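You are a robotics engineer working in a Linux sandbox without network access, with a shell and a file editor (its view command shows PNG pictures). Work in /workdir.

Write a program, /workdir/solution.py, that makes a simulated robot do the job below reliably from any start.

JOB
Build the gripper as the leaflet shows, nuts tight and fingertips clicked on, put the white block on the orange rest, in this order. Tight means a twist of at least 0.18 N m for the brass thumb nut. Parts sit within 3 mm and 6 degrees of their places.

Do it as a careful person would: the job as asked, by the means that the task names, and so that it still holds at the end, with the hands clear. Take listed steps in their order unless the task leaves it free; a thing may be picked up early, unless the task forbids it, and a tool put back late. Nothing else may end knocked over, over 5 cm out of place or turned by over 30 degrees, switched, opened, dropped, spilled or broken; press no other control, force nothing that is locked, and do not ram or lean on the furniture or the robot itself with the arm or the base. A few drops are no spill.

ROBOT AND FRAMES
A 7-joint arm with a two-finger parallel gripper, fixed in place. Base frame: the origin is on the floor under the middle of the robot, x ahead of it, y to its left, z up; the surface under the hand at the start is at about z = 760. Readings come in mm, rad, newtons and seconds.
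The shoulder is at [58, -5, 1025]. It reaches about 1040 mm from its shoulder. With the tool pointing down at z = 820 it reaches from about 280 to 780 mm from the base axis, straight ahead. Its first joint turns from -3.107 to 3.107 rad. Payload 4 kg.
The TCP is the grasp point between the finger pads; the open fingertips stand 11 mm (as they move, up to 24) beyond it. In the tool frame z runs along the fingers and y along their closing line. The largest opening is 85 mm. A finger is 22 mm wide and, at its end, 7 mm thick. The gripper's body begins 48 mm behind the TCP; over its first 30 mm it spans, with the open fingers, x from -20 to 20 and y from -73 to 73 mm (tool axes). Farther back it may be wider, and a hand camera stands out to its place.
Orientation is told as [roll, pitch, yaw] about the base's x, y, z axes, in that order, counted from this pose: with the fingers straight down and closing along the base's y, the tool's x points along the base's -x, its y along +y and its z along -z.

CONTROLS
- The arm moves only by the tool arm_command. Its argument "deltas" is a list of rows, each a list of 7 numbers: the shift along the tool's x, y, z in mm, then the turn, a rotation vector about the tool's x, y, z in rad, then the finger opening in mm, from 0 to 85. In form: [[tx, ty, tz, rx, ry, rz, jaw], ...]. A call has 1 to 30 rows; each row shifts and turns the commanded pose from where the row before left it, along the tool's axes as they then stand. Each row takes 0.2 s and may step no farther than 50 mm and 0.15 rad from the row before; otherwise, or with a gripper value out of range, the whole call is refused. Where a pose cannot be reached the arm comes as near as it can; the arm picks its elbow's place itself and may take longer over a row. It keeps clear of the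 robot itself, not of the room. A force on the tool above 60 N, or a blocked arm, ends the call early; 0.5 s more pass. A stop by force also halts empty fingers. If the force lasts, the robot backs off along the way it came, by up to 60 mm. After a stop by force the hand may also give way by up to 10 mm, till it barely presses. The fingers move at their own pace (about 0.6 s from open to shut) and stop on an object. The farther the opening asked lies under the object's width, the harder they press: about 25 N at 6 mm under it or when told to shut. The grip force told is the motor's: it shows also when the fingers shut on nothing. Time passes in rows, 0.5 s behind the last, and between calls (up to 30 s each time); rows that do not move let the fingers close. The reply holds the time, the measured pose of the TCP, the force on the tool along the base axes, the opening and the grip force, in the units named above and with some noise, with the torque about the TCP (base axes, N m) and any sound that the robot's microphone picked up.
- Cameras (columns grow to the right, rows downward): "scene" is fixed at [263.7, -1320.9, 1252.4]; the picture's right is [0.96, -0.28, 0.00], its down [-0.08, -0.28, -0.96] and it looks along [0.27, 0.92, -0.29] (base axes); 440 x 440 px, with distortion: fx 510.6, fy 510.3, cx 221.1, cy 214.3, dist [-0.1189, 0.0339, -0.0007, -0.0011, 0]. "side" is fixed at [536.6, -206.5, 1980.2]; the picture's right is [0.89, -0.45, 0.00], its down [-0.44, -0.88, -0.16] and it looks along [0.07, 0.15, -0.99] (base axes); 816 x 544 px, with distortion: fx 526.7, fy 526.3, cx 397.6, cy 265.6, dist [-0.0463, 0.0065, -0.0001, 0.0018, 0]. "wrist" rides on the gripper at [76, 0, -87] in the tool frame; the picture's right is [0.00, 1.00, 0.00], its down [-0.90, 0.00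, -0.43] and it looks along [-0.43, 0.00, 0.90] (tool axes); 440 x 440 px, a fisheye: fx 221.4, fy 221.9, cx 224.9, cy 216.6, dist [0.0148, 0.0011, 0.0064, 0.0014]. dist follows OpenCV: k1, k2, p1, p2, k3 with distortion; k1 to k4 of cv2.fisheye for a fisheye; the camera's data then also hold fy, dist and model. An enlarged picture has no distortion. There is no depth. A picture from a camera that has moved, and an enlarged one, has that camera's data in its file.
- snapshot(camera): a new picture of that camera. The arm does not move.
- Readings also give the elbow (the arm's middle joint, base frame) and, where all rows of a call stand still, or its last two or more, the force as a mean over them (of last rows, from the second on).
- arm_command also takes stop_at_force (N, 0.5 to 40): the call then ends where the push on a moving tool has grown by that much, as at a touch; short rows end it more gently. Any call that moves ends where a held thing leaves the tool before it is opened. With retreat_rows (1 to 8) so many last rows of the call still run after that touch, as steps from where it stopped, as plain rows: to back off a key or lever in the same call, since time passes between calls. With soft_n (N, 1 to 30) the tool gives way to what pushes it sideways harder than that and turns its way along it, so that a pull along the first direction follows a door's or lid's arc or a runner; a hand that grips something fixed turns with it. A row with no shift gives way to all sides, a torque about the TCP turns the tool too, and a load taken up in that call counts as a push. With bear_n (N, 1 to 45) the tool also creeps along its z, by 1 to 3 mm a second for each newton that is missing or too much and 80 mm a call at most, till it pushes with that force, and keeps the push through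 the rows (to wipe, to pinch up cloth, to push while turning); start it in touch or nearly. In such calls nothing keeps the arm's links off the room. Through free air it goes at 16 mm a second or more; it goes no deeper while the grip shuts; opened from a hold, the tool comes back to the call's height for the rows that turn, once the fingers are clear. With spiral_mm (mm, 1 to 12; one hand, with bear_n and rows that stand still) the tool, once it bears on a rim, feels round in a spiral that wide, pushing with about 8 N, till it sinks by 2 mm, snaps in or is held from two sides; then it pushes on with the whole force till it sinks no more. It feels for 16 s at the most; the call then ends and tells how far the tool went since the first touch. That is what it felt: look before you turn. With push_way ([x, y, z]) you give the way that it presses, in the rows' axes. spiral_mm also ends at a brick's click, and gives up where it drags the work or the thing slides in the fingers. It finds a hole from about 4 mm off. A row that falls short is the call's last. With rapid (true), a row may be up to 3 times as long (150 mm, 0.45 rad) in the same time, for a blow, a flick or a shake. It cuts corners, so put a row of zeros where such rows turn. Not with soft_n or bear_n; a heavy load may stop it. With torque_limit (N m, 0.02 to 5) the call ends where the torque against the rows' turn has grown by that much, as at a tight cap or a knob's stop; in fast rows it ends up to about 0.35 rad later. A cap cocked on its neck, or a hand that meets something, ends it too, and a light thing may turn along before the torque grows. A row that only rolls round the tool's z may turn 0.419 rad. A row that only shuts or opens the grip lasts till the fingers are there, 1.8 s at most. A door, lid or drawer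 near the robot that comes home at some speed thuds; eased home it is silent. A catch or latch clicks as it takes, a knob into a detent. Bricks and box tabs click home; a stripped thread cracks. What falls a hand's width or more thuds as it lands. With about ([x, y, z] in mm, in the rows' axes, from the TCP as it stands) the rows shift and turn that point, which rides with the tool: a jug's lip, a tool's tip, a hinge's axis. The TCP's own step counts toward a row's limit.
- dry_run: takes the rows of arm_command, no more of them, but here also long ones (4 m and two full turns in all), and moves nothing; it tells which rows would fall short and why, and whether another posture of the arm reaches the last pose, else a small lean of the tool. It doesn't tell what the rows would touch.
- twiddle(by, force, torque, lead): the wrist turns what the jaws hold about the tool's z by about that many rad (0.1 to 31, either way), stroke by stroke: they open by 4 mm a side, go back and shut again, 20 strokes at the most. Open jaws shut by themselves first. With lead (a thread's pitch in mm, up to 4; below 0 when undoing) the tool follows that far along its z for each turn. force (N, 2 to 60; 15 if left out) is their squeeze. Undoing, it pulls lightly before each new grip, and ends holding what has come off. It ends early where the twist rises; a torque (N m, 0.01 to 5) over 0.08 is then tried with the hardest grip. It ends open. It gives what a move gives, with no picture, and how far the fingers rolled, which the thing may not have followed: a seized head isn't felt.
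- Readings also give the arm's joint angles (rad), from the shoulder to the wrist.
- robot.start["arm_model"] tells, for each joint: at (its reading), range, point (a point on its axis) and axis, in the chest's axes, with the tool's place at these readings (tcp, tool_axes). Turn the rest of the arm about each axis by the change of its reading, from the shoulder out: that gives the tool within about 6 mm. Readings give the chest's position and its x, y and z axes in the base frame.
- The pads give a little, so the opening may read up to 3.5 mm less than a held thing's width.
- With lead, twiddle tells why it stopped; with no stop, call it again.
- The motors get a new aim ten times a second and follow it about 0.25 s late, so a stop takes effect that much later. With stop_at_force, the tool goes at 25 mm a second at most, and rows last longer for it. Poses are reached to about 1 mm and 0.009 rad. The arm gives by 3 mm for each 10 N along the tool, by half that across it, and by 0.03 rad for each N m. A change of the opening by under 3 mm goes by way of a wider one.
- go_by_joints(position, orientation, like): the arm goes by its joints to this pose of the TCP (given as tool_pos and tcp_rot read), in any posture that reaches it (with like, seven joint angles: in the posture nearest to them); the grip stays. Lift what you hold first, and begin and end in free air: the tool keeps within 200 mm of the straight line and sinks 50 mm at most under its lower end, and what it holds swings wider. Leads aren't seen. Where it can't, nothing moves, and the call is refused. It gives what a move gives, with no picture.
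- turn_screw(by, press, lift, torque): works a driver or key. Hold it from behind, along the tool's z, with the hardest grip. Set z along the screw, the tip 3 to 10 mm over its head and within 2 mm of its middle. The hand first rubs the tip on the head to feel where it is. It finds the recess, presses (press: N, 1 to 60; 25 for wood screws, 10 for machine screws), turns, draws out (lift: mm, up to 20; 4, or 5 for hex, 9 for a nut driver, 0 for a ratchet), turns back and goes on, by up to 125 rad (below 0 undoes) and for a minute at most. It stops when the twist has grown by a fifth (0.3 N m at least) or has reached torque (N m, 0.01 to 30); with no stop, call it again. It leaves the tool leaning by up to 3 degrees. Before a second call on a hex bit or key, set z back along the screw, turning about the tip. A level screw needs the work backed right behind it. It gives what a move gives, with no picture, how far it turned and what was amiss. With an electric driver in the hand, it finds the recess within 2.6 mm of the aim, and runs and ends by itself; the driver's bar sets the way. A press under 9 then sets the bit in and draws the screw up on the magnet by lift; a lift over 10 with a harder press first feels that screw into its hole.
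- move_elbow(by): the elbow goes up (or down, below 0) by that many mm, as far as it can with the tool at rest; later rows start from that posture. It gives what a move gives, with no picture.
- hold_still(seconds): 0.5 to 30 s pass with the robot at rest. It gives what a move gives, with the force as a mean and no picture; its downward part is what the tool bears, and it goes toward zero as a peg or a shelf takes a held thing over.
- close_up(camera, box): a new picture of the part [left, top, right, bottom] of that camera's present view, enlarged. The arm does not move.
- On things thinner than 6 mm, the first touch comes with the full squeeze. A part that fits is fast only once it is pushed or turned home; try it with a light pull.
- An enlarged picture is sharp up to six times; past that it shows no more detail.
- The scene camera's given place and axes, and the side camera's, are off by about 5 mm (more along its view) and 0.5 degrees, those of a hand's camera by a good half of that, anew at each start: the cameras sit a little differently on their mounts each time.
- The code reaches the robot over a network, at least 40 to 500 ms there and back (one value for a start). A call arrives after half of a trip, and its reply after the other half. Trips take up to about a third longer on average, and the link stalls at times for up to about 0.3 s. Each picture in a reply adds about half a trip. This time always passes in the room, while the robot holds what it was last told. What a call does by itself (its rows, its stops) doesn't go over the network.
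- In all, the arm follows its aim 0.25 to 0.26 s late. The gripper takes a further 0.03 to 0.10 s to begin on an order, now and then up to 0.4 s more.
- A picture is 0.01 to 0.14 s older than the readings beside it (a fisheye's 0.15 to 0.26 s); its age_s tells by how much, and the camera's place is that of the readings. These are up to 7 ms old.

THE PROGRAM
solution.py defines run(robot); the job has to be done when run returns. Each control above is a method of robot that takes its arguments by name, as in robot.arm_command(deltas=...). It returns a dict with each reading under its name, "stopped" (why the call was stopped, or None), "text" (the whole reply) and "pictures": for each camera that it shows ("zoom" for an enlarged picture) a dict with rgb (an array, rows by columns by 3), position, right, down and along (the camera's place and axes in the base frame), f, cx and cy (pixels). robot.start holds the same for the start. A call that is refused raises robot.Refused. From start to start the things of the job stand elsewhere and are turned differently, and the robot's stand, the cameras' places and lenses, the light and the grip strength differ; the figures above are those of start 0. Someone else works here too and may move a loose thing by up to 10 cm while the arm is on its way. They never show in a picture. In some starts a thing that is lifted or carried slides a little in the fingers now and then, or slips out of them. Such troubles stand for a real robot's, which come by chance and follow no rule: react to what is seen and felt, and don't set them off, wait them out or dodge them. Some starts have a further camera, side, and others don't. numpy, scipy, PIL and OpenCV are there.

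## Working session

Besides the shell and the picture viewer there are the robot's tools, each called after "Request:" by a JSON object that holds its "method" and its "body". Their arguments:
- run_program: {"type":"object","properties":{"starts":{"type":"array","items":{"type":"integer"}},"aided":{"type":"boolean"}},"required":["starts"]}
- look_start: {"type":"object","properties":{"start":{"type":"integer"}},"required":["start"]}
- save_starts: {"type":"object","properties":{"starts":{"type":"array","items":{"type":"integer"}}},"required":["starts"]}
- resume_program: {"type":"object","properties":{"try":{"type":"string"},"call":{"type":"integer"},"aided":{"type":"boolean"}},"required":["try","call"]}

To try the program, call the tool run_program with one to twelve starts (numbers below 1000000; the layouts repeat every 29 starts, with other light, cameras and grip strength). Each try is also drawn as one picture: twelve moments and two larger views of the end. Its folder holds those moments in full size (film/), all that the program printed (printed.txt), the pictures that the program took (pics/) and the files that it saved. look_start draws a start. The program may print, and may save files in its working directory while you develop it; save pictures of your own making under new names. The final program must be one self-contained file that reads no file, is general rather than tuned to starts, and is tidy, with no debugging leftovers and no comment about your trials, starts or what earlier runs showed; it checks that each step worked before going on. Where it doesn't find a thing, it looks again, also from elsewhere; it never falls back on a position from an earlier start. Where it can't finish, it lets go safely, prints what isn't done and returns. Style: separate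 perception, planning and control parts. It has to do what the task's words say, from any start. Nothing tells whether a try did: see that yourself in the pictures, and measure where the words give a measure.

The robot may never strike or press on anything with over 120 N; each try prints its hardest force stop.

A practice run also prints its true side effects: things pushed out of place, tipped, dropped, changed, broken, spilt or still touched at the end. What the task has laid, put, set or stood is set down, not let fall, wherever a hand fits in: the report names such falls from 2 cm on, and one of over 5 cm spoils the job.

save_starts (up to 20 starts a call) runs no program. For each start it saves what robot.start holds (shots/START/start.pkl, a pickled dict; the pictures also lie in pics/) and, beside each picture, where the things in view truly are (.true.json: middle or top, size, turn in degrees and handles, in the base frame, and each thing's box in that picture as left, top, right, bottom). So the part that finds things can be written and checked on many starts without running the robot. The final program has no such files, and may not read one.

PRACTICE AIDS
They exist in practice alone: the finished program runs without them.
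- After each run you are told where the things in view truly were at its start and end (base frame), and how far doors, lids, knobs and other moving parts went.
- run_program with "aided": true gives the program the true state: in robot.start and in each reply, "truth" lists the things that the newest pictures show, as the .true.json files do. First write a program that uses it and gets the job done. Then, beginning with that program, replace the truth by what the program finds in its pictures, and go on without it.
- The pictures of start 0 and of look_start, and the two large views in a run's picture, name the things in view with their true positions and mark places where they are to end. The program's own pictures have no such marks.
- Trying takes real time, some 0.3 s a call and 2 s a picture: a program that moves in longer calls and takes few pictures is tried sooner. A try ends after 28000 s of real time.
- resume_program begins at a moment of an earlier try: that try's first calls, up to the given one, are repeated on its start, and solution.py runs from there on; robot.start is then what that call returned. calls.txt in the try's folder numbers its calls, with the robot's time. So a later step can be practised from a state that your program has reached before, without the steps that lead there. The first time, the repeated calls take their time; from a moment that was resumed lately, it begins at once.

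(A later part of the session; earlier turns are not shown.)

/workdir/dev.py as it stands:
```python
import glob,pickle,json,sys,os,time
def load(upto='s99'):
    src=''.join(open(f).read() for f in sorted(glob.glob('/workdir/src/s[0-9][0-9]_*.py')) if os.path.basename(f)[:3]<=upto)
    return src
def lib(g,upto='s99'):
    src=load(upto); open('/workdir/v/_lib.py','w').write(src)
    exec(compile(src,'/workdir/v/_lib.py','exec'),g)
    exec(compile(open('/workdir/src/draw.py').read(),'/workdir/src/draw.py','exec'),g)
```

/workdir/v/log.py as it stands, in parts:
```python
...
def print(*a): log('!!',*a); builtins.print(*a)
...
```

```bash
cd /workdir; cat src/s30_find*
```

```text
# ======================================================================================
# Perception: finding the loose parts
# ======================================================================================

EDGE_BINS, TEMPLATE_POINTS = 12, 48
Sighting = namedtuple("Sighting", "kind frame grade evidence")


class Ground:
    """The table, and the boards and boxes that lie on it as (solid, frame)."""

    def __init__(self, table_z):
        self.table_z, self.slabs = table_z, []

    def height(self, points, margin=0.0):
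        heights = np.full(np.shape(points)[:-1], self.table_z)
        for solid, frame in self.slabs:
            over = np.all(np.abs(apply(inverse(frame), points)[..., :2]) < solid.high[:2] + margin, axis=-1)
            heights = np.where(over, np.maximum(heights, frame[2, 3] + solid.high[2]), heights)
        return heights

    def gap(self, points, margin=0.0):
        return float(np.min(points[:, 2] - self.height(points, margin)))


def sphere_points(count):
    z = 1 - 2 * (np.arange(count) + 0.5) / count
    around = np.arange(count) * np.pi * (3 - np.sqrt(5))
    return np.c_[np.sqrt(1 - z * z) * np.cos(around), np.sqrt(1 - z * z) * np.sin(around), z]


VIEW_DIRECTIONS = sphere_points(240)


def fair_weights(places, normals, weights, near):
    """Weights for edge points in a picture such that edges which fall together count once,
    and such that all sides of the outline count about alike, however short they are."""
    offsets = places[:, None] - places
    crowd = (dot(offsets, offsets) < near ** 2) & (np.abs(normals @ normals.T) > 0.8)
    once = weights / crowd.sum(1)
    outward = normals * np.where(dot(normals, places - places.mean(0)) < 0, -1, 1)[:, None]
    alike = (outward @ outward.T > 0.92) @ once
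    return once, once / (alike + 0.06 * once.sum())


@lru_cache(maxsize=None)
def template_points(solid):
    """For each of the view directions, a fixed number of the edge points that show from there."""
    table = []
    for direction in VIEW_DIRECTIONS:
        index, outline = solid.edges_seen_from(solid.centre + 300 * direction)
        axes = axes_along(direction, X)[:, :2]
        normals = unit(np.cross(solid.tangents[index], direction) @ axes)
        weights = solid.weights[index] * np.where(outline, 1.0, 0.6)
        weights = np.cumsum(fair_weights(solid.points[index] @ axes, normals, weights, 2.6)[1])
        shares = (np.arange(TEMPLATE_POINTS) + 0.5) / TEMPLATE_POINTS
        table.append(index[np.searchsorted(weights, shares * weights[-1])])
    return np.array(table)


@lru_cache(maxsize=None)
def attitudes(kind, spacing_degrees, anyhow):
    """The rotations in which a part may lie, with the height of its middle over its lowest point."""
    solid, ups = kind.solid, []
    depth = solid.centre - solid.corners
    for up in np.vstack([Z, Y, -Y, X, -X, -Z, sphere_points(1500)]):
        is_new = not ups or np.max(kind.twins @ up @ np.transpose(ups)) < np.cos(spacing_degrees * DEG)
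        if is_new and np.max(depth @ up) < np.max(depth[:, 2]) + 12 and (anyhow or kind.is_usual(up)):
            ups.append(up)
    yaws = np.linspace(0, 2 * np.pi, 4 * int(max(0.3 * solid.radius, 5)), endpoint=False)
    rotations = np.array([turn(Z * yaw) @ turn(shortest_turn(up, Z)) for up in ups for yaw in yaws])
    return rotations, np.max(rotations[:, 2] @ depth.T, axis=1)


def colour_classes(rgb):
    """For each colour of parts, which pixels could have it."""
    hue, saturation, value = hue_saturation_value(rgb)
    brownish_or_bluish = ((hue > 8) & (hue < 50) & (value < 0.6)) | ((hue > 180) & (hue < 212))
    pale = saturation < np.where(brownish_or_bluish, 0.17, 0.3)
    red = ((hue < 11) | (hue > 335)) & (saturation > 0.25) & (value > 0.2)
    brass = (hue > 29) & (hue < 70) & (saturation > 0.45)
    return {"grey": pale, "white": pale & (value > 0.35), "red": red,
            "brass": brass | ((value > 0.9) & (hue < 100)),
            "blue": (hue > 198) & (hue < 235) & (saturation > 0.38),
            "dark": (pale & (value < 0.6)) | red | brass}


def turn_apart(kind, a, b):
    """The angle between two rotations of a part, given its symmetry."""
    return np.arccos(np.clip((np.max(np.einsum("ij,kij->k", a.T @ b, kind.twins)) - 1) / 2, -1, 1))


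class Scan:
    """A picture laid flat on a level chart, for finding parts by their colours and outlines."""

    BORDER = 90

    def __init__(self, view, middle, half):
        self.view, self.chart = view, Chart(pose(middle), half, half, 1.0)
        self.known = view.shows(view.project(self.chart.points), 1)
        smooth = cv2.GaussianBlur(view.rgb, (0, 0), max(0.3, 0.4 / view.pixel_size(middle)))
        self.rgb = self.chart.painted(smooth, view.project)

    def flattened(self, points):
        """The chart's cells in which points show."""
        eye = self.view.eye
        return self.chart.cells(eye + (points - eye) * (self.chart.frame[2, 3] - eye[2]) / (points - eye)[..., 2:])

    @cached_property
    def responses(self):
        """For each direction, how clear an edge across it runs through or near each cell."""
        smooth = cv2.GaussianBlur(self.rgb.astype(np.float32), (0, 0), 0.7)
        by_x, by_y = cv2.Sobel(smooth, -1, 1, 0, scale=0.125), cv2.Sobel(smooth, -1, 0, 1, scale=0.125)
        xx, yy, xy = (by_x * by_x).mean(2), (by_y * by_y).mean(2), (by_x * by_y).mean(2)
        contrast = np.maximum(np.sqrt(xx + yy) - 0.5, 0) / (cv2.blur(smooth.mean(2), (5, 5)) + 40)
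        contrast *= cv2.erode(self.known.astype(np.uint8), np.ones((7, 7), np.uint8))
        peak = contrast / np.maximum(cv2.dilate(contrast, np.ones((3, 3), np.uint8)), 1e-6)
        strength, doubled = peak ** 2 * contrast / (contrast + 0.02), np.arctan2(2 * xy, xx - yy)
        layers = []
        for angle in np.arange(EDGE_BINS) * 2 * np.pi / EDGE_BINS:
            layer = strength * np.maximum(np.cos(doubled - angle), 0) ** 2
            layers.append(sum(cv2.dilate(layer, cv2.getStructuringElement(cv2.MORPH_ELLIPSE, (size, size)))
                              for size in (3, 5, 7)) / 3)
        border = (0, 0), (self.BORDER, self.BORDER), (self.BORDER, self.BORDER)
        return np.pad((255 * np.array(layers)).astype(np.uint8), border)

    @cached_property
    def seeds(self):
        """For each colour of parts, the cells where the middle of such a part could show."""
        filled = np.where(self.known[..., None], self.rgb, np.median(self.rgb[self.known], axis=0).astype(np.uint8))
        usual = cv2.medianBlur(filled, 71).astype(int)
        change = filled - usual
        odd = np.abs(change).max(2) + 1.5 * np.ptp(change, axis=2) > 14 + 0.12 * usual.max(2)
        colour, bright = colour_classes(self.rgb), self.rgb.max(2)

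        def patches(mask, least_width, margin):
            discs = [cv2.getStructuringElement(cv2.MORPH_ELLIPSE, (size, size))
                     for size in (least_width, least_width + 2 * margin)]
            return cv2.dilate(cv2.erode(mask.astype(np.uint8), discs[0]), discs[1]) > 0

        marks = (colour["red"] | colour["brass"]) & odd & (bright > 70)
        return {"grey": patches(odd & colour["grey"] & (bright > 50), 7, 1),
                "white": patches(odd & colour["white"] & (bright > 140), 4, 3),
                "brass": patches(odd & colour["brass"] & (bright > 70), 6, 3),
                "blue": patches(odd & colour["blue"], 9, 0),
                "red": patches(colour["red"] & (bright > 90), 29, -6),
                "dark": (patches(odd & colour["dark"] & (bright < 140), 11, 2)
                         | patches(marks, 3, 16) & patches(colour["dark"], 11, 0) & ~patches(marks, 15, 4))}

    def search(self, kind, cells, floor_z, spacing_degrees, anyhow, keep):
        """The best distinct poses of a part whose middle shows in one of the cells, as (score, frame)."""
        solid, eye = kind.solid, self.view.eye
        rotations, heights = attitudes(kind, spacing_degrees, anyhow)

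        def middles(cell, z):
            ray = self.chart.places(cell) - eye
            return eye + ray * (np.asarray(z)[..., None] - eye[2]) / ray[2]

        centres = middles(cells.mean(0), floor_z + heights)
        facing = np.einsum("nji,nj->ni", rotations, eye - centres) @ VIEW_DIRECTIONS.T
        index = template_points(solid)[np.argmax(facing, axis=1)]
        points = centres[:, None] + (solid.points[index] - solid.centre) @ rotations.transpose(0, 2, 1)
        flat = self.flattened(points)
        along = self.flattened(points + solid.tangents[index] @ rotations.transpose(0, 2, 1)) - flat
        bins = np.rint(np.arctan2(-along[..., 0], along[..., 1]) * EDGE_BINS / np.pi).astype(np.int32) % EDGE_BINS
        offsets = np.clip(np.rint(flat - cells.mean(0)), -self.BORDER, self.BORDER).astype(np.int32) + self.BORDER
        rows, columns = self.responses.shape[1:]
        places = (bins * rows + offsets[..., 1]) * columns + offsets[..., 0]
        scores = np.zeros((len(rotations), len(cells)), np.uint16)
        for place in places.T:
            scores += self.responses.ravel()[place[:, None] + cells[:, 1] * columns + cells[:, 0]]
        found = []
        for best in np.argsort(scores.max(1))[::-1][:40 * keep]:
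            rotation, cell = rotations[best], np.argmax(scores[best])
            if all(turn_apart(kind, rotation, other[:3, :3]) > 1.4 * spacing_degrees * DEG for _, other in found):
                place = middles(cells[cell], floor_z + heights[best]) - rotation @ solid.centre
                found.append((scores[best, cell] / (255 * TEMPLATE_POINTS), pose(place, rotation)))
                if len(found) == keep:
                    break
        return found


def middle_of(kind, frame):
    return apply(frame, kind.solid.centre)


def misfit(kind, frame, goal):
    """How far a part is from a goal, as a share of what the job allows (3 mm and 6 degrees)."""
    askew = turn_apart(kind, frame[:3, :3], goal[:3, :3])
    if kind.is_round:
        askew = min(angle_between(frame[:3, :3] @ twin[:, 2], goal[:3, 2]) for twin in kind.twins)
    return max(length(middle_of(kind, frame) - middle_of(kind, goal)) / 3, askew / (6 * DEG))


def colour_grade(view, kind, frame):
    """How well (0 to 1) a part's outline is filled with its colour, and holds that colour in."""
    points = apply(frame, kind.solid.skin)
    pixels, size = view.project(points), view.pixel_size(middle_of(kind, frame))
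    shown = view.shows(pixels[::3]) & ~view.blocked(points[::3])
    if shown.sum() < 10:
        return 0.0
    inside = sample(view.rgb, pixels[::3][shown][None])
    coloured = colour_classes(inside)[kind.colour][0]
    corner = pixels.min(0) - 10 / size
    cells = np.rint((pixels - corner) * size).astype(int)
    mask = np.ones(cells.max(0) + 11, np.uint8)
    mask[cells[:, 0], cells[:, 1]] = 0
    ring = corner + np.argwhere(np.abs(cv2.distanceTransform(mask, cv2.DIST_L2, 3) - 4) < 0.6) / size
    outside = sample(view.rgb, ring[None])[0].astype(float)
    own = np.median(inside[0], axis=0)
    leak = np.mean(np.abs(outside - own).max(1) < 3 + 0.08 * own.max())
    return min(1.0, 0.25 + coloured.mean()) * min(1.0, 0.2 + shown.mean()) * np.clip(1.1 - 2 * leak, 0.5, 1)


def edge_grade(view, kind, frame):
    """How well (0 to 1) a picture bears out a part's edges, and how much edge there is to see."""
    matches = match_edges(view, kind.solid, frame, 2.4, limit=300)
    if matches is None:
        return 0.0, 0.0
    near = 2.6 / view.pixel_size(middle_of(kind, frame))
    once, fair = fair_weights(matches.pixels, matches.normals, matches.weights, near)
    hits = matches.strength * np.exp(-0.5 * (matches.offsets / 1.2) ** 2)
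    return np.average(hits, weights=fair), 5.2 * once.sum()


def judged(views, kind, frame, by_colour=True):
    """A sighting: how well the pictures bear out its edges and colour, and how much edge it explains."""
    grades, edges = np.transpose([edge_grade(view, kind, frame) for view in views])
    grade = np.mean(grades * [colour_grade(view, kind, frame) if by_colour else 1.0 for view in views])
    return Sighting(kind, frame, grade, (grade - 0.3) * edges.mean())


def fit_on_ground(view, kind, frame, ground):
    """A part's pose from one picture: how far away it is follows from its lying on the ground."""
    for reach, rounds in ((4.0, 5), (2.5, 4)):
        ray = middle_of(kind, frame) - view.eye
        drop = np.clip(ground.gap(apply(frame, kind.solid.corners), -2), -12, 12)
        frame = shifted(frame, -ray * drop / ray[2])
        frame = fit_pose([view], kind.solid, frame, reach, springs=np.diag([0, 0, 10, 0, 0, 0]), rounds=rounds)
    return frame


def overlap(a, b):
    """Whether two sightings claim the same room, and so cannot both be true."""
    if length(middle_of(a.kind, a.frame) - middle_of(b.kind, b.frame)) > a.kind.solid.radius + b.kind.solid.radius:
        return False
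    small, large = sorted((a, b), key=lambda sighting: sighting.kind.solid.radius)
    points = [apply(sighting.frame, sighting.kind.solid.skin)[:, :2] for sighting in (small, large)]
    return np.mean(cKDTree(points[1]).query(points[0][::5])[0] < 2.5) > 0.4


def distinct(sightings):
    kept = []
    for sighting in sorted(sightings, key=lambda sighting: -sighting.evidence):
        if not any(overlap(sighting, other) for other in kept):
            kept.append(sighting)
    return kept


def find_parts(scan, kinds, ground, allowed, anyhow):
    """Sightings of loose parts in one wide picture, among the allowed cells of its scan."""
    sightings = []
    for kind in kinds:
        cells = np.argwhere((scan.seeds[kind.colour] & scan.known & allowed)[::3, ::3])[:, ::-1] * 3
        groups, guesses = cells[:, 0] // 45 * 100 + cells[:, 1] // 45, []
        for group in np.unique(groups):
            some = cells[groups == group]
            floor_z = min(ground.height(scan.chart.places(some)).mean(), ground.table_z + 10)
            guesses += scan.search(kind, some, floor_z, 28, anyhow, keep=2)
        tried = []
        for score, frame in sorted(guesses, key=lambda guess: -guess[0]):
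            rivals = [other for other, place in tried if length(place - middle_of(kind, frame)) < kind.solid.radius]
            if score > 0.36 and len(rivals) < 3 and score > 0.85 * max(rivals, default=0):
                tried.append((score, middle_of(kind, frame)))
                sighting = judged([scan.view], kind, fit_on_ground(scan.view, kind, frame, ground))
                if sighting.grade > 0.3:
                    sightings.append(sighting)
    return distinct(sightings)


def settled(views, kind, frame, ground):
    """The best sighting near a pose. A part that may well lie flat on one of its sides is taken to."""
    solid = kind.solid
    free = judged(views, kind, fit_pose(views, solid, frame, 1.5, rounds=5))
    up = free.frame[2, :3]
    sides = [Z, -Z] + ([unit(up * (1, 1, 0))] if kind.is_round else [X, -X, Y, -Y])
    side = max(sides, key=lambda side: side @ up)
    if angle_between(side, up) > 25 * DEG:
        return free
    level = turned_about(free.frame, shortest_turn(free.frame[:3, :3] @ side, Z), middle_of(kind, free.frame))
    level = fit_pose(views, solid, level, 2.5, springs=level_springs(False), rounds=7)
    gap = ground.gap(apply(level, solid.corners), -1)
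    if abs(gap) < 2.5:
        level = fit_pose(views, solid, shifted(level, -Z * gap), 1.0, springs=level_springs(True), rounds=4)
    level = judged(views, kind, level)
    return level if level.grade > free.grade - (0.07 if abs(gap) < 2.5 else 0.0) else free


def line_darkness(views, frame, line, normals, across):
    """How much darker a line on a part is than what lies a step across it, or None where it does not show."""
    profiles = []
    lines = apply(frame, line + np.linspace(-2, 2, 17)[:, None, None] * across)
    for view in views:
        facing = (dot(normals @ frame[:3, :3].T, unit(view.eye - lines[8])) > 0.25) & ~view.blocked(lines[8])
        if facing.any():
            profiles.append(np.log(sample(view.rgb, view.project(lines[:, facing])).mean(2) + 10))
    if not profiles:
        return None
    profile = np.hstack(profiles).mean(1)
    return float(np.max(np.minimum(profile[:-8], profile[8:]) - profile[4:-4]))


def right_way_up(views, frame):
    """A fingertip's outline is the same upside down, but it has a slot below and a groove near its top."""
    places, directions = spread_along(rectangle(-15, 15, -10.85, 10.85), 0.5)

    def likelihood(option):
        groove = line_darkness(views, option, at_height(places, GROOVE_Z), np.cross(at_height(directions, 0), Z), Z)
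        slot = line_darkness(views, option, np.linspace(-5 * X, 5 * X, 20), -Z, 4.5 * Y)
        return (groove or 0.0) + (0.0 if slot is None else min(slot, 0.3) - 0.12)

    return max(frame, turned_about(frame, frame[:3, 0] * np.pi, middle_of(FINGERTIP, frame)), key=likelihood)


def identify(views, kinds, near, ground, anyhow=False):
    """The sighting that best explains close pictures of the spot near a point."""
    guesses, floor_z = [], float(ground.height(near))
    for view in views:
        scan = Scan(view, near, max(kind.solid.radius for kind in kinds) + 25)
        cells = np.argwhere(np.linalg.norm(scan.chart.points - near, axis=2)[::2, ::2] < 15)[:, ::-1] * 2
        for kind in kinds:
            guesses += [(score, kind, frame, view) for score, frame in scan.search(kind, cells, floor_z, 16, anyhow, 5)]
    guesses.sort(key=lambda guess: -guess[0] * guess[1].solid.radius ** 0.2)
    sightings = []
    for _, kind, frame, view in guesses[:12]:
        frame = fit_pose(views, kind.solid, fit_on_ground(view, kind, frame, ground), 5.0, rounds=10)
        sighting = judged(views, kind, frame)
        afloat = abs(ground.gap(apply(frame, kind.solid.corners), -1))
        sightings.append(sighting._replace(evidence=sighting.evidence * np.clip(1.1 - afloat / 25, 0.6, 1)))
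    best = max(sightings, key=lambda sighting: sighting.evidence)
    best = settled(views, best.kind, best.frame, ground)
    return best._replace(frame=right_way_up(views, best.frame)) if best.kind is FINGERTIP else best


def find_mats(views, jig):
    """The blue mats beside the jig, as (solid, frame)."""
    chart = Chart(jig @ pose(Z * MAT.high[2]), 700, 350, 3.0)
    blue = np.zeros(chart.points.shape[:2], bool)
    for view in views:
        hue, saturation, value = hue_saturation_value(chart.painted(view.rgb, view.project))
        blue |= (hue > 180) & (hue < 216) & (saturation > 0.14) & (value > 0.35)
    blue &= np.abs(apply(inverse(jig), chart.points)[..., 0]) > JIG.high[0] + 6
    blue = cv2.morphologyEx(blue.astype(np.uint8), cv2.MORPH_OPEN, np.ones((13, 13), np.uint8))
    mats = []
    for frame, long_side, short_side, _ in chart.rectangles(blue):
        if long_side * short_side > 0.6 * 4 * MAT.high[0] * MAT.high[1]:
            mats.append((MAT, fit_pose(views, MAT, frame @ pose(-Z * MAT.high[2]), 12, springs=level_springs(True))))
    return mats


def find_block(view, table_z):
    """The best sighting of the white block in a wide picture, at whatever height it lies, or None."""
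    chart = Chart(pose(view.ground_point(table_z)), 330, 330, 1.5)
    _, saturation, value = hue_saturation_value(chart.painted(view.rgb, view.project))
    white = cv2.morphologyEx(((saturation < 0.15) & (value > 0.6)).astype(np.uint8), cv2.MORPH_OPEN, np.ones((9, 9)))
    size, sightings = BLOCK.solid.high - BLOCK.solid.low, []
    for patch, long_side, short_side, fill in chart.rectangles(white):
        for top in table_z + size[2] + np.arange(0, 200, 15):
            scale = (view.eye[2] - top) / (view.eye[2] - table_z)
            spare = size[0] - scale * long_side
            if fill > 0.8 and 0.9 < scale * short_side / size[1] < 1.35 and -14 < spare < 55:
                middle = view.eye + scale * (patch[:3, 3] - view.eye) - Z * size[2]
                for end in (-1, 1) if spare > 8 else (0,):
                    guess = pose(middle + end * spare / 2 * patch[:3, 0], patch[:3, :3])
                    sightings.append(judged([view], BLOCK, fit_pose([view], BLOCK.solid, guess, 5,
                                                                    springs=level_springs(False))))
    return max(sightings, key=lambda sighting: sighting.grade, default=None)


def find_carton(view, block, table_z):
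    """The box on which the block lies, as (solid, frame); a generous one if its outline is unclear."""
    chart = Chart(block, 220, 160, 2.0)
    hue, saturation, value = hue_saturation_value(chart.painted(view.rgb, view.project))
    light = (value > 0.5) & (((hue > 20) & (hue < 55) & (saturation < 0.6)) | (saturation < 0.15))
    frame, size = block, (270, 120)
    for patch, *sides, fill in chart.rectangles(cv2.morphologyEx(light.astype(np.uint8), cv2.MORPH_OPEN, np.ones((9, 9)))):
        if fill > 0.8 and sides[1] < 150 and np.all(np.abs(apply(inverse(patch), block[:3, 3])[:2]) < np.divide(sides, 2)):
            frame, size = patch, sides
    height = block[2, 3] - table_z
    return slab_shape(*size, height), shifted(frame, -Z * height)


def find_in_hand(view, kind, expected):
    """Where a held part is: about where it is expected, unless it has clearly sunk or pitched between the pads."""
    axes, pivot = view.tool[:3, :3], apply(view.tool, 18 * Z)
    at_pads = block_diag(axes.T, axes.T)
    at_pads[:3, 3:] = axes.T @ np.cross(pivot - middle_of(kind, expected), np.eye(3))

    def fitted(guess, sink_spring, pitch_spring):
        springs = at_pads.T @ np.diag([12, 40, sink_spring, 3e4, pitch_spring, 1.5e4]) @ at_pads
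        return judged([view], kind, fit_pose([view], kind.solid, guess, 2.0, springs=springs), by_colour=False)

    kept = fitted(expected, 12, 1.5e4)
    slid = max((fitted(shifted(turned_about(expected, axes[:, 1] * pitch, pivot), -sink * way_out(view.tool)), 2, 1e3)
                for sink in (1, 3.5, 6, 8.5) for pitch in (0, -0.1, 0.1)), key=lambda sighting: sighting.grade)
    return slid if slid.grade > kept.grade + 0.07 else kept


def find_on_seat(views, kind, seat):
    """Where a part is that should be seated: level and fully down, unless the pictures clearly show otherwise."""
    def fitted(height, springs):
        frame = fit_pose(views, kind.solid, shifted(seat, height * Z), 3.5, springs=springs, rounds=12)
        return judged(views, kind, frame, by_colour=False)

    down = fitted(0, level_springs(True))
    raised = max((fitted(height, np.diag([0, 0, 0, 2e3, 2e3, 0])) for height in (0, 3, 6, 10, 14, 19, 25)),
                 key=lambda sighting: sighting.grade)
    return raised if raised.grade > down.grade + 0.08 else down
```

```bash
cd /workdir; cat v/vw.py; cat v/sum.py; grep -n -E "survey|cal |Stopped" runs/025_start0/log.txt | cut -c1-250 | head; grep -n -E "survey|cal |Stopped" runs/025_start16/log.txt | cut -c1-250 | head -5; ls shots | tr '\n' ' '
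```

```text
import dev; from dev import *; dev.lib(globals())
np.set_printoptions(precision=1,suppress=True,linewidth=200)
KN={k.name:k for k in KINDS}
def getv(run,n):
    run=glob.glob('/workdir/runs/'+run+'*')[0] if not os.path.isdir('/workdir/runs/'+run) else '/workdir/runs/'+run
    z=pickle.load(open('%s/vw/%d.pkl'%(run,n),'rb')); S=z['state']; t=z['told']
    B=Bench(); d=lambda l:[Sighting(KN[s[0]],*s[1:]) for s in l]
    B.jig=S['jig']; B.ground.table_z=S['tz']; B.ground.slabs=[(MAT if h is None else slab_shape(2*h[0],2*h[1],h[2]),f) for h,f in S['slabs']]
    B.seated,B.glimpsed,B.examined=d(S['seated']),d(S['glimpsed']),d(S['examined'])
    v=View(dict(rgb=cv2.imdecode(z['jpg'],1),f=z['f'],cx=z['cx'],cy=z['cy'],position=t[:3,3],right=t[:3,0],down=t[:3,1],along=t[:3,2]),z['mount'],B.assembly()+B.cartons())
    v.tool=z['tool']; v.blockers.append((hand_shape(int(round(z['width']))),v.tool)); v.B=B; v.S=S; v.truth=z['truth']; v.n=n
    return v
if __name__=='__main__':
    ims=[]; k=float(os.environ.get('K',1))
    for a in sys.argv[2:]:
        run,n=(a.split(':') if ':' in a else (sys.argv[1],a)); n=n.rstrip('r'); v=getv(run,int(n)); B=v.B
        items=[(p.kind.solid,p.frame) for p in B.glimpsed+B.examined]
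        if v.S['load']: items.append((KN[v.S['load'][0]].solid,v.tool@v.S['load'][1]))
        elif B.jig is not None and len(B.seated)<len(STEPS) and length((v.tool[:3,3]-B.jig[:3,3])[:2])<170: items.append((STEPS[len(B.seated)].kind.solid,B.jig@STEPS[len(B.seated)].seat))
        im=overlay(v,[] if a.endswith('r') else items,k=1); s=480*k/max(im.shape[:2]); ims.append(label(cv2.resize(im,None,fx=s,fy=s,interpolation=cv2.INTER_AREA),a))
    sheet(ims,min(len(ims),int(os.environ.get('N',3))),'v/a.png')
import re,glob,sys,numpy as np
for f in sorted(glob.glob('/workdir/runs/%s*/log.txt'%sys.argv[1]),key=lambda f:int(f.split('start')[1].split('/')[0])):
    s=open(f).read(); L=s.splitlines(); step=''; out=[]; tr={}
    for l in L:
        if l.startswith('STEP'): step=l.split()[1]
        if l.startswith('  steer'): tr[step]=tr.get(step,0)+1
        if l.startswith('!!') and 'is built' not in l: out.append(step+':'+l.split(': ',1)[-1][:28])
        if 'Traceback' in l: out.append('CRASH')
        if 'refused' in l and not l.startswith('!!'): out.append(step+':ref')
    print(f.split('/')[-2][4:],re.sub(r'.*END ','',L[-1])[:44],'mat',s.count('  took')-15,'retry',{k:v for k,v in tr.items() if v>1},' | '.join(out)[:330])
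1:cal [ 497.7   32.9  759.7] -89.07 [ 2.1  3.8  1.9] [0.69, 0.68, 0.64, 0.72, 0.58]
3:cal [ 497.7   32.9  760.3] -89.06 [ 2.1  4.1  1.4] [0.69, 0.68, 0.64, 0.72, 0.59]
4:survey v14 cover 0.87; right finger 0.86; left finger 0.70; seven 0.69; six 0.66; link 0.83; link 0.72; fingertip 0.71; fingertip 0.85; thumb nut 0.78; thumb nut 0.71; spacer 0.76; spacer 0.84; servo 0.44; left finger 0.43; link 0.40; spacer 0.52; 
216:survey v162 left finger 0.43; link 0.40; spacer 0.52; spacer 0.48; link 0.40; spacer 0.47; spacer 0.46; link 0.35; link 0.34; link 0.34; link 0.35; spacer 0.37; thumb nut 0.35; servo 0.32; link 0.32; link 0.32; spacer 0.34; spacer 0.34; servo 0.3
217:survey v171 white block 0.59; white block 0.41; left finger 0.43; link 0.40; spacer 0.48; link 0.40; spacer 0.46; link 0.35; link 0.34; link 0.34; link 0.35; spacer 0.37; thumb nut 0.35; servo 0.32; white block 0.32; link 0.32; link 0.32; spacer 
222:survey v187 left finger 0.43; link 0.40; spacer 0.48; link 0.40; spacer 0.46; link 0.35; link 0.34; link 0.34; link 0.35; spacer 0.37; thumb nut 0.35; servo 0.32; link 0.32; link 0.32; spacer 0.34; servo 0.31; link 0.31 []
223:survey v195 white block 0.67; left finger 0.43; white block 0.37; link 0.40; spacer 0.48; link 0.40; spacer 0.46; link 0.35; link 0.34; link 0.34; link 0.35; spacer 0.37; thumb nut 0.35; servo 0.32; link 0.32; link 0.32; spacer 0.34; servo 0.31; 
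227:survey v208 left finger 0.43; link 0.40; spacer 0.48; link 0.40; spacer 0.46; link 0.35; link 0.34; link 0.34; link 0.35; spacer 0.37; thumb nut 0.35; servo 0.32; link 0.32; link 0.32; spacer 0.34; servo 0.31; link 0.31 []
228:survey v216 white block 0.51; white block 0.67; left finger 0.43; link 0.40; spacer 0.48; link 0.40; spacer 0.46; link 0.35; link 0.34; link 0.34; link 0.35; spacer 0.37; thumb nut 0.35; servo 0.32; link 0.32; link 0.32; spacer 0.34; servo 0.31; 
232:survey v228 left finger 0.43; link 0.40; spacer 0.48; link 0.40; spacer 0.46; link 0.35; link 0.34; link 0.34; link 0.35; spacer 0.37; thumb nut 0.35; servo 0.32; link 0.32; link 0.32; spacer 0.34; servo 0.31; link 0.31 []
1:cal [ 465.2  137.1  759.8] -91.30 [ 0.9 -1.6 -0.8] [0.67, 0.62, 0.62, 0.69, 0.62]
3:cal [ 465.2  137.1  760.1] -91.30 [ 0.9 -1.5 -1. ] [0.67, 0.62, 0.62, 0.69, 0.62]
4:survey v14 cover 0.86; left finger 0.83; right finger 0.68; seven 0.67; six 0.70; servo 0.53; link 0.65; link 0.69; thumb nut 0.79; fingertip 0.90; fingertip 0.76; spacer 0.78; spacer 0.78; thumb nut 0.58; spacer 0.59; spacer 0.49; spacer 0.51; lin
194:survey v152 spacer 0.59; spacer 0.49; spacer 0.43; spacer 0.44; spacer 0.42; link 0.36; link 0.34; spacer 0.37; spacer 0.39; thumb nut 0.35; spacer 0.35; link 0.31; link 0.31; spacer 0.31 []
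195:survey v160 white block 0.65; spacer 0.59; spacer 0.49; white block 0.34; spacer 0.43; spacer 0.42; link 0.36; link 0.34; spacer 0.37; spacer 0.39; thumb nut 0.35; spacer 0.35; link 0.31; link 0.31 []
0 1 10 11 12 13 14 15 16 17 18 19 2 20 21 22 23 24 25 26 27 28 3 4 5 6 7 8 9 
```

```bash
cd /workdir; cat src/s25_bench*; sed -n 1,75p src/s20_view*
```

```text
# ======================================================================================
# Perception: the jig and the camera's mount
# ======================================================================================

def lens_pixels(picture, points):
    """Where points show in a whole (distorted) picture."""
    local = apply(inverse(camera_pose(picture)), np.atleast_2d(points))
    dist, off_axis = np.asarray(picture["dist"], float), np.maximum(np.hypot(local[:, 0], local[:, 1]), 1e-9)
    if picture["model"] == "fisheye":
        angle = np.arctan2(off_axis, local[:, 2])
        spread = angle * np.polyval(np.r_[dist[::-1], 1], angle ** 2)
    else:
        slope = off_axis / np.maximum(local[:, 2], 1e-3)
        spread = slope * np.polyval([dist[4], dist[1], dist[0], 1], np.minimum(slope ** 2, 2.0))
    scale = np.array([picture["f"], picture["fy"]]) * (spread / off_axis)[:, None]
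    return np.array([picture["cx"], picture["cy"]]) + scale * local[:, :2]


class Chart:
    """A level, rectangular piece of the room, divided into square cells."""

    def __init__(self, frame, half_x, half_y, cell):
        self.frame, self.half, self.cell = frame, np.array([half_x, half_y], float), cell
        columns, rows = np.meshgrid(*(np.arange(int(2 * half / cell) + 1) for half in self.half))
        self.points = self.places(np.dstack([columns, rows]))

    def places(self, cells):
        flat = np.asarray(cells, float) * self.cell - self.half
        return apply(self.frame, np.concatenate([flat, np.zeros_like(flat[..., :1])], axis=-1))

    def cells(self, points):
        return (apply(inverse(self.frame), points)[..., :2] + self.half) / self.cell

    def painted(self, rgb, project):
        """The chart in the colours of a picture (black outside it), given how points map to its pixels."""
        pixels = project(self.points.reshape(-1, 3)).reshape(*self.points.shape[:2], 2)
        pixels = np.clip(pixels, -10, 5000).astype(np.float32)
        return cv2.remap(np.ascontiguousarray(rgb), pixels[..., 0], pixels[..., 1], cv2.INTER_LINEAR)

    def rectangles(self, mask):
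        """The mask's patches as (frame with x along the longer side, length, width, fill)."""
        found = []
        for contour in cv2.findContours(mask.astype(np.uint8), cv2.RETR_EXTERNAL, cv2.CHAIN_APPROX_SIMPLE)[0]:
            if len(contour) < 4:
                continue
            corners = self.places(cv2.boxPoints(cv2.minAreaRect(contour)))
            sides = sorted([corners[1] - corners[0], corners[2] - corners[1]], key=length)
            fill = cv2.contourArea(contour) * self.cell ** 2 / max(length(sides[0]) * length(sides[1]), 1.0)
            found.append((flat_pose(*corners.mean(0), heading(sides[1])),
                          length(sides[1]) + self.cell, length(sides[0]) + self.cell, fill))
        return found


def hue_saturation_value(rgb):
    """Hue in degrees, saturation and value from 0 to 1."""
    return cv2.split(cv2.cvtColor(rgb.astype(np.float32) / 255, cv2.COLOR_RGB2HSV))


def orange_rests(rgb, project, table_z):
    """Where a picture shows something like the orange rest: (misfit, frame), best first."""
    chart = Chart(flat_pose(300, 0, table_z + DECK_Z), 550, 850, 2.0)
    hue, saturation, value = hue_saturation_value(chart.painted(rgb, project))
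    found = []
    for least_saturation in (0.55, 0.35):
        orange = (hue > 10) & (hue < 45) & (saturation > least_saturation) & (value > 0.45)
        for frame, long_side, short_side, fill in chart.rectangles(orange):
            misfit = abs(long_side - REST_SIZE[0]) / 20 + abs(short_side - REST_SIZE[1]) / 14 + max(0, 0.8 - fill) * 5
            if misfit < 2:
                found.append((misfit + 0.55 - least_saturation, frame))
    return sorted(found, key=lambda entry: entry[0])


def level_springs(hold_height):
    """Springs for fit_pose that keep a thing level, and maybe at its height."""
    return np.diag([0, 0, 1e5 if hold_height else 0, 1e9, 1e9, 0])


def fit_jig_roughly(views, rest):
    """The jig's pose and its support, from where the orange rest seems to be."""
    fits = []
    for yaw in (0, np.pi):
        guess = rest @ flat_pose(0, 0, 0, yaw) @ pose(-REST_MIDDLE)
        for offset in ((0, 0, 0), (12, 0, 0), (-12, 0, 0), (0, 12, 0), (0, -12, 0)):
            frame = fit_pose(views, JIG, guess @ pose(offset), 12, springs=level_springs(False), rounds=12)
            fits.append((support(views, JIG, frame), frame))
            if fits[-1][0] > 0.45:
                return fits[-1]
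    return max(fits, key=lambda fit: fit[0])


def guess_mount(views, jig):
    """A first guess of the camera's true seat on the hand, and of the jig's pose, from where each picture has it."""
    rows, shifts = [0.05 * np.eye(6)[3:]], [np.zeros(3)]
    for view in views:
        view.frame = view.told
        fits = [fit_pose([view], JIG, shifted(jig, offset), 9, springs=np.diag([0, 0, 0, 1e9, 1e9, 1e7]), rounds=12)
                for offset in (0 * X, 7 * X, -7 * X, 7 * Y, -7 * Y)]
        best = max(fits, key=partial(support, [view], JIG))
        trust = support([view], JIG, best) ** 2
        rows.append(trust * np.c_[np.eye(3), -view.told[:3, :3]])
        shifts.append(trust * (best[:3, 3] - jig[:3, 3]))
    step = np.linalg.lstsq(np.vstack(rows), np.concatenate(shifts), rcond=None)[0]
    return pose(step[3:]), shifted(jig, step[:3])


def calibrate(views, mount, jig, hold_height):
    """Fits the camera's true seat on the hand, and the jig's pose, to pictures from several sides."""
    springs = np.diag(np.r_[np.diag(level_springs(hold_height)), [2.0] * 3, [5e5] * 3])
    for reach in (14, 12, 10, 8, 6, 5, 4, 3, 2.5, 2, 2, 2):
        rows, offsets, weights = [], [], []
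        for view in views:
            view.frame = view.told @ mount
            matches = match_edges(view, JIG, jig, reach, limit=1200)
            if matches is None:
                continue
            pull = pixel_pull(view, matches)
            camera_pull, local = pull @ view.frame[:3, :3], apply(inverse(view.frame), matches.points)
            rows.append(np.c_[pull, np.cross(matches.points - jig[:3, 3], pull),
                              -camera_pull, -np.cross(local, camera_pull)])
            offsets.append(matches.offsets)
            weights.append(matches.weights * matches.strength ** 2)
        strain = np.r_[np.zeros(6), mount[:3, 3], turn_vector(mount)]
        step = robust_step(np.vstack(rows), np.concatenate(offsets), np.concatenate(weights),
                           0.6 * reach, springs, strain)
        jig = shifted(turned_about(jig, step[3:6], jig[:3, 3]), step[:3])
        mount = mount @ pose(step[6:9], turn(step[9:]))
    for view in views:
        view.frame = view.told @ mount
    return mount, jig


# ======================================================================================
# Perception: pictures and the fit of a shape to their edges
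# ======================================================================================

def camera_pose(picture):
    axes = np.column_stack([picture["right"], picture["down"], picture["along"]])
    return pose(picture["position"], Rotation.from_matrix(axes).as_matrix())


class View:
    """An enlarged (pinhole) picture with its camera's pose, and what stood in its way."""

    def __init__(self, picture, mount=None, blockers=()):
        self.rgb = np.ascontiguousarray(picture["rgb"])
        self.f, self.middle = picture["f"], np.array([picture["cx"], picture["cy"]], float)
        self.told = camera_pose(picture)
        self.frame = self.told if mount is None else self.told @ mount
        self.blockers = list(blockers)
        self._slopes = None

    def coarsen(self, point, size):
        """Shrinks the picture if its pixels at a point are finer than a size."""
        scale = self.pixel_size(point) / size
        if scale < 1:
            self.rgb = cv2.resize(self.rgb, None, fx=scale, fy=scale, interpolation=cv2.INTER_AREA)
            self.f, self.middle = self.f * scale, (self.middle + 0.5) * scale - 0.5

    @property
    def eye(self):
        return self.frame[:3, 3]

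    def project(self, points):
        local = (np.asarray(points, float) - self.eye) @ self.frame[:3, :3]
        return self.middle + self.f * local[..., :2] / np.maximum(local[..., 2:], 1e-3)

    def ground_point(self, z):
        """What the middle of the picture shows at a given height."""
        ray = self.frame[:3, :3] @ np.r_[(np.array(self.rgb.shape[1::-1]) / 2 - self.middle) / self.f, 1.0]
        return self.eye + ray * (z - self.eye[2]) / ray[2]

    def shows(self, pixels, margin=2):
        size = np.array(self.rgb.shape[1::-1])
        return np.all((pixels > margin) & (pixels < size - 1 - margin), axis=-1)

    def blocked(self, points):
        hidden = np.zeros(len(points), bool)
        for solid, frame in self.blockers:
            back = inverse(frame)
            hidden |= solid.hides(apply(back, points), apply(back, self.eye))
        return hidden

    def pixel_size(self, point):
        return float((point - self.eye) @ self.frame[:3, 2]) / self.f

    def slopes(self):
        """Colour gradients along columns and rows, and the local brightness."""
        if self._slopes is None:
            smooth = cv2.GaussianBlur(self.rgb.astype(np.float32), (0, 0), 0.9)
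            self._slopes = (cv2.Sobel(smooth, -1, 1, 0, scale=0.125), cv2.Sobel(smooth, -1, 0, 1, scale=0.125),
                            cv2.blur(smooth.mean(2), (7, 7)))
        return self._slopes


def sample(image, pixels):
    pixels = pixels.astype(np.float32)
    return cv2.remap(image, pixels[..., 0], pixels[..., 1], cv2.INTER_LINEAR, borderMode=cv2.BORDER_REPLICATE)


Matches = namedtuple("Matches", "index points pixels normals offsets strength weights")


def match_edges(view, solid, frame, reach, limit=450):
    """For the shape's visible edge points, the likeliest picture edge within reach (pixels)."""
    index, outline = solid.edges_seen_from(apply(inverse(frame), view.eye))
```

```bash
cd /workdir; cat > v/k1.py <<'E'
from vw import *
import json
for s in range(29):
    T=None
    for c in ('side','scene','wrist'):
        f='shots/%d/pics/000_%s.true.json'%(s,c)
        if os.path.exists(f):
            t=json.load(open(f)); t=t if isinstance(t,list) else t.get('things',t)
            T=(T or [])+t
    d={t['name']:t for t in T}
    if s==0: print(list(d))
    j=[t for n,t in d.items() if 'jig' in n or 'fixture' in n]
    b=d.get('white block')
    print(s,b and b['centre'],b and b.get('turn'),[(t['name'],t.get('centre',t.get('top')),t.get('turn')) for t in j][:1])
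E
./py v/k1.py | cut -c1-600; N=4 ./py v/vw.py 025_start0 10r 11r 12r 13r 14r 160r 161r 162r
```

```text
['gripper jig', 'gripper servo', 'gear arm', 'finger link', 'gripper finger', 'nylon spacer', 'gear cover', 'fingertip', 'brass thumb nut', 'white block']
0 [797.0, 169.0, 883.0] None [('gripper jig', [498.0, 33.0, 802.0], None)]
1 [695.0, 179.0, 883.0] None [('gripper jig', [465.0, 40.0, 802.0], None)]
2 [708.0, 186.0, 883.0] None [('gripper jig', [394.0, 45.0, 802.0], None)]
3 [653.0, 282.0, 883.0] None [('gripper jig', [425.0, 147.0, 802.0], None)]
4 [754.0, 226.0, 883.0] None [('gripper jig', [496.0, 100.0, 802.0], None)]
5 [573.0, -321.0, 883.0] None [('gripper jig', [333.0, -268.0, 802.0], None)]
6 [752.0, 274.0, 883.0] None [('gripper jig', [515.0, 140.0, 802.0], None)]
7 [672.0, 285.0, 883.0] None [('gripper jig', [416.0, 140.0, 802.0], None)]
8 [783.0, 246.0, 883.0] None [('gripper jig', [556.0, 81.0, 802.0], None)]
9 [537.0, 588.0, 883.0] None [('gripper jig', [477.0, 322.0, 802.0], None)]
10 [695.0, 177.0, 883.0] None [('gripper jig', [461.0, 34.0, 802.0], None)]
11 [771.0, 176.0, 883.0] None [('gripper jig', [565.0, 40.0, 802.0], None)]
12 [682.0, 220.0, 883.0] None [('gripper jig', [413.0, 74.0, 802.0], None)]
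13 [726.0, 251.0, 883.0] None [('gripper jig', [465.0, 90.0, 802.0], None)]
14 [740.0, 303.0, 883.0] None [('gripper jig', [515.0, 140.0, 802.0], None)]
15 [699.0, 216.0, 883.0] None [('gripper jig', [415.0, 90.0, 802.0], None)]
16 [811.0, 264.0, 883.0] None [('gripper jig', [465.0, 137.0, 802.0], None)]
17 [723.0, 168.0, 883.0] None [('gripper jig', [522.0, 45.0, 802.0], None)]
18 [669.0, 237.0, 883.0] None [('gripper jig', [448.0, 92.0, 802.0], None)]
19 [708.0, 227.0, 883.0] None [('gripper jig', [466.0, 78.0, 802.0], None)]
20 [798.0, 210.0, 883.0] None [('gripper jig', [560.0, 73.0, 802.0], None)]
21 [696.0, 182.0, 883.0] None [('gripper jig', [465.0, 40.0, 802.0], None)]
22 [703.0, 332.0, 883.0] None [('gripper jig', [420.0, 204.0, 802.0], None)]
23 [772.0, 234.0, 883.0] None [('gripper jig', [565.0, 90.0, 802.0], None)]
24 [747.0, 209.0, 883.0] None [('gripper jig', [518.0, 78.0, 802.0], None)]
25 [677.0, 229.0, 883.0] None [('gripper jig', [415.0, 90.0, 802.0], None)]
26 [776.0, 267.0, 883.0] None [('gripper jig', [429.0, 134.0, 802.0], None)]
27 [741.0, 344.0, 883.0] None [('gripper jig', [474.0, 195.0, 802.0], None)]
28 [737.0, 236.0, 883.0] None [('gripper jig', [503.0, 93.0, 802.0], None)]
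```

View /workdir/v/a.png

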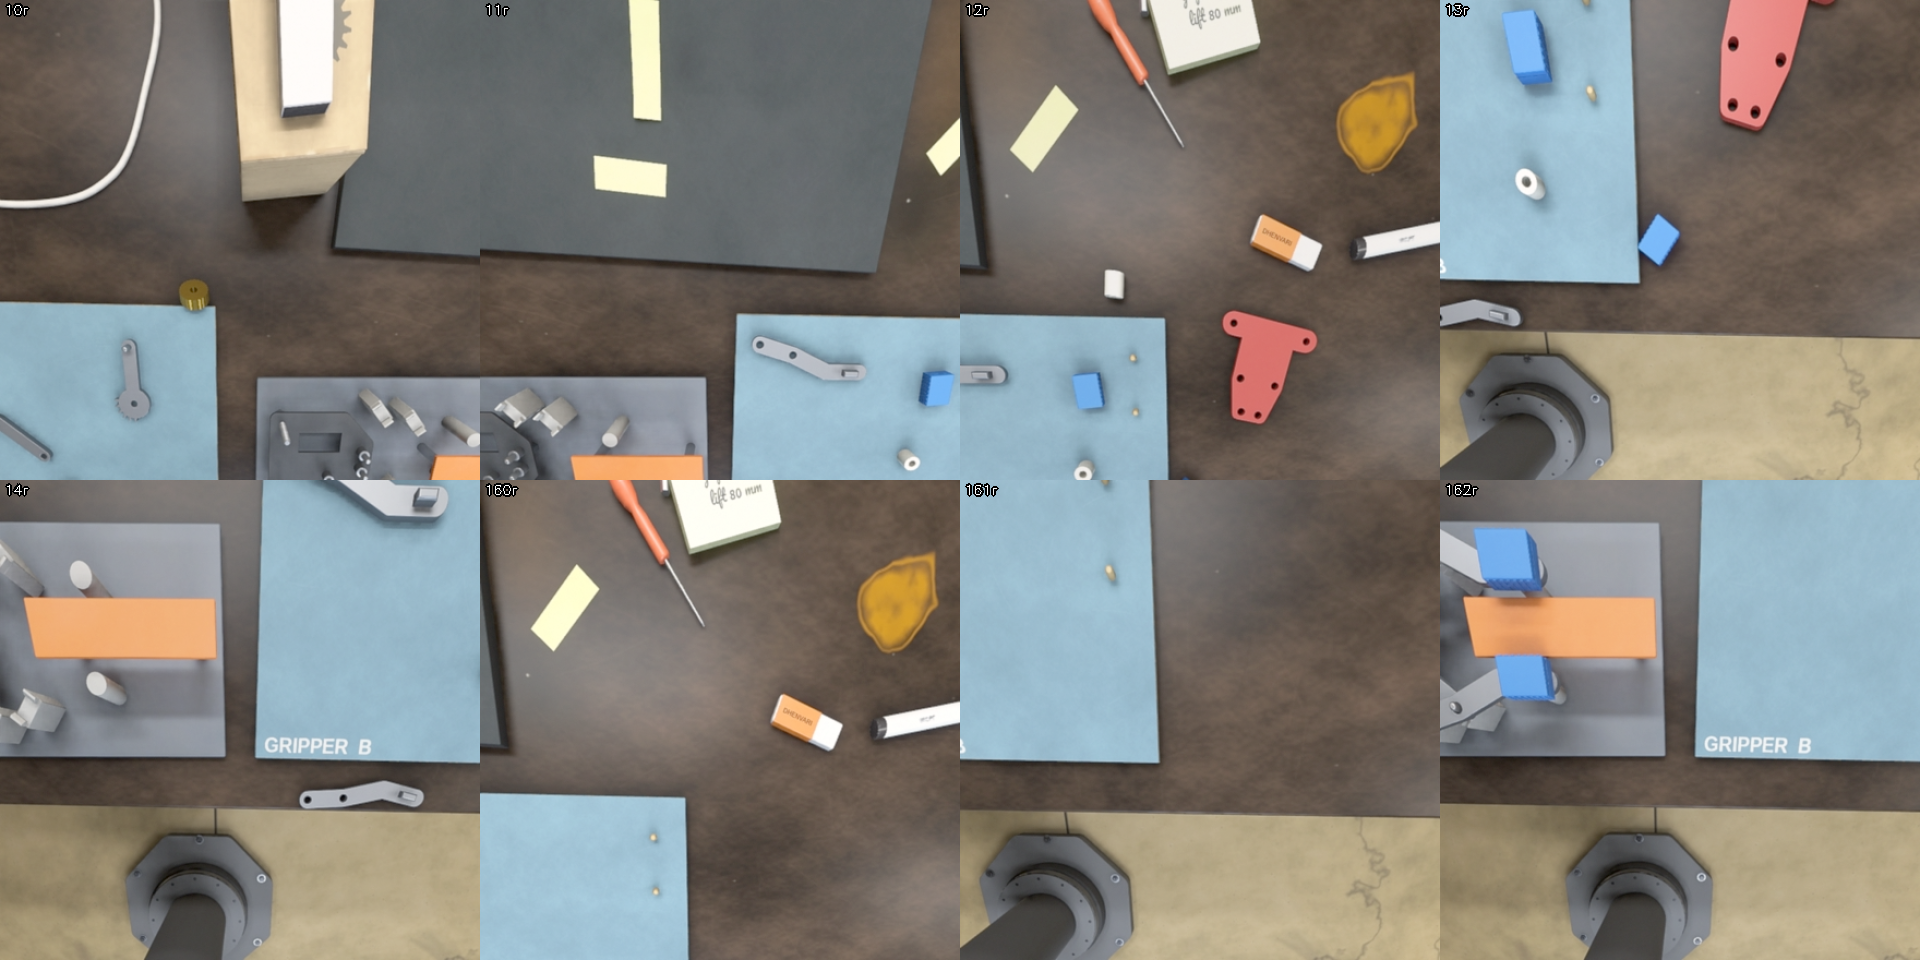

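```bash
cd /workdir; grep -v "^survey" runs/025_start6/log.txt | sed -n 3,48p | cut -c1-260
```

```text
cal [ 515.1  140.8  760.1] -90.06 [-0.5  1.4 -4.4] [0.65, 0.61, 0.62, 0.7, 0.64]
STEP 0 servo call 55 clock 113 real 448 cpu 57
  id v17 servo g0.45 [ 635.  534.  770.] t90 err[-0.3  0.5 -0.1] tilt90 3s
  id v19 link g0.19 [ 623.  536.  781.] t95 err[254.1 -16.9   2.4] tilt17 3s
  id v21 link g0.14 [ 681.  539.  767.] t90 err[311.7 -14.2 -12.4] tilt17 2s
  to_seat None
  to_mat 0.8(g0.3 s0.3 e0.2) w40 o51/47 lean 15/15 1s
  confirm v23 d[ 0.3  0.   0.7] r[ 0.  -0.5  0. ] err[ 0.4  0.9 -0.1] tilt90
  took w40.4 g43
   #82 refused go_by_joints it found no way there; nothing moved
     from [ 606.1  521.4  943.4] [  0.  -14.8   7.5] [ 47.   64.8  -3.1  18.2  12.5  85.6 139.8] to [ 510.  -125.7  943.4] [ -0. -15.  50.] [-25.1  24.4   0.   97.6 -17.3  55.4 -95.3]
   #83 refused go_by_joints it found no way there; nothing moved
     from [ 606.1  521.4  943.4] [  0.  -14.8   7.5] [ 47.   64.8  -3.1  18.2  12.5  85.6 139.8] to [ 683.1  146.5  950.3] [  -0.5    7.8 -146.5] [11.6 44.6  0.  57.9 -3.5 70.6 22.9]
  hand v24 g0.69 d [-0.3 -0.2  0.2] r [-0.1  0.4 -0. ] err[-0.5  1.6  0.2] tilt90 aim d[-1.9  1.2 -1.1] r[-0.  0.  0.]
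   #90 arm_com {'stop_at_force': 2.5} z803.4 F [ 0.4  0.8  0.4] Tz 0.00 w40.4 g42 stopped in row 12: FORCE 
  id v25 servo g0.58 [ 520. -113.  780.] t90 err[ 0.2  1.4 -0.2] tilt90 2s
  to_seat None
  to_mat 2.4(g0.8 s0.9 e0.6) w54 o65/61 lean 45/45 1s
  confirm v27 d[ 0.1 -0.   1. ] r[-0.  -0.3  0. ] err[ 0.9  2.2 -0.2] tilt90
  took w54.1 g42
   #110 go_by_j {} z916.3 F [-0.4  0.3  0. ] Tz 0.02 w37.9 g0 the held thing left the tool; the commanded pose is now the measured one {'heard': 'thud'}
!! Setback in fitting the servo: the arm was stopped on its way.
  id v29 servo g0.56 [ 524. -122.  780.] t90 err[ 0.3  1.2 -0.2] tilt90 2s
  to_seat None
  to_mat 2.2(g0.9 s0.7 e0.6) w54 o65/61 lean 45/45 1s
  confirm v31 d[ 0.1  0.   1.1] r[-0.  -0.1  0. ] err[-0.4  2.  -0.2] tilt90
  took w54.2 g42
   #131 refused go_by_joints it found no way there; nothing moved
     from [ 516.  -113.9  919.4] [ -0.3  45.  138.5] [ 11.8  20.7   7.8 132.4 -77.1 -28.9  37.5] to [ 525.1 -127.5  918.4] [  0. -45. 110.] [-31.7  55.5   0.   58.2 -26.2 102.9 -35.5]
   #132 refused go_by_joints it found no way there; nothing moved
     from [ 516.  -113.9  919.4] [ -0.3  45.  138.5] [ 11.8  20.7   7.8 132.4 -77.1 -28.9  37.5] to [ 664.7    4.4  881.4] [-33.   -1.  128.9] [-12.4  38.    0.   95.3 -47.1  35.4  -2.4]
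   #133 refused go_by_joints it found no way there; nothing moved
     from [ 516.  -113.9  919.4] [ -0.3  45.  138.5] [ 11.8  20.7   7.8 132.4 -77.1 -28.9  37.5] to [632.5 -26.  888. ] [-26.7  24.  127.5] [ -3.2  29.3   0.  113.9 -20.6   1.9 -23.3]
!! Setback in fitting the servo: the arm refused a move (it found no way there; nothing moved).
   #134 refused go_by_joints it found no way there; nothing moved
     from [ 516.  -113.9  919.4] [ -0.3  45.  138.5] [ 11.8  20.7   7.8 132.4 -77.1 -28.9  37.5] to [ 525.1 -127.5  906.4] [  0. -45. 110.] [-31.7  56.3   0.   58.9 -26.1 101.6 -34.9]
   #135 refused go_by_joints it found no way there; nothing moved
     from [ 516.  -113.9  919.4] [ -0.3  45.  138.5] [ 11.8  20.7   7.8 132.4 -77.1 -28.9  37.5] to [ 663.1    2.2  875.3] [-32.5  -0.8 128.9] [-12.4  38.4   0.   95.6 -46.9  34.8  -2.2]
   #136 refused go_by_joints it found no way there; nothing moved
     from [ 516.  -113.9  919.4] [ -0.3  45.  138.5] [ 11.8  20.7   7.8 132.4 -77.1 -28.9  37.5] to [631.2 -27.6 885.5] [-26.3  24.1 127.7] [ -3.2  29.5   0.  114.  -15.7   1.6 -28. ]
!! Setback in fitting the servo: the arm refused a move (it found no way there; nothing moved).
   #137 refused go_by_joints it found no way there; nothing moved
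     from [ 516.  -113.9  919.4] [ -0.3  45.  138.5] [ 11.8  20.7   7.8 132.4 -77.1 -28.9  37.5] to [ 525.1 -127.5  906.4] [  0. -45. 110.] [-31.7  56.3   0.   58.9 -26.1 101.6 -34.9]
   #138 refused go_by_joints it found no way there; nothing moved
     from [ 516.  -113.9  919.4] [ -0.3  45.  138.5] [ 11.8  20.7   7.8 132.4 -77.1 -28.9  37.5] to [ 663.1    2.2  875.3] [-32.5  -0.8 128.9] [-12.4  38.4   0.   95.6 -46.9  34.8  -2.2]
   #139 refused go_by_joints it found no way there; nothing moved
```

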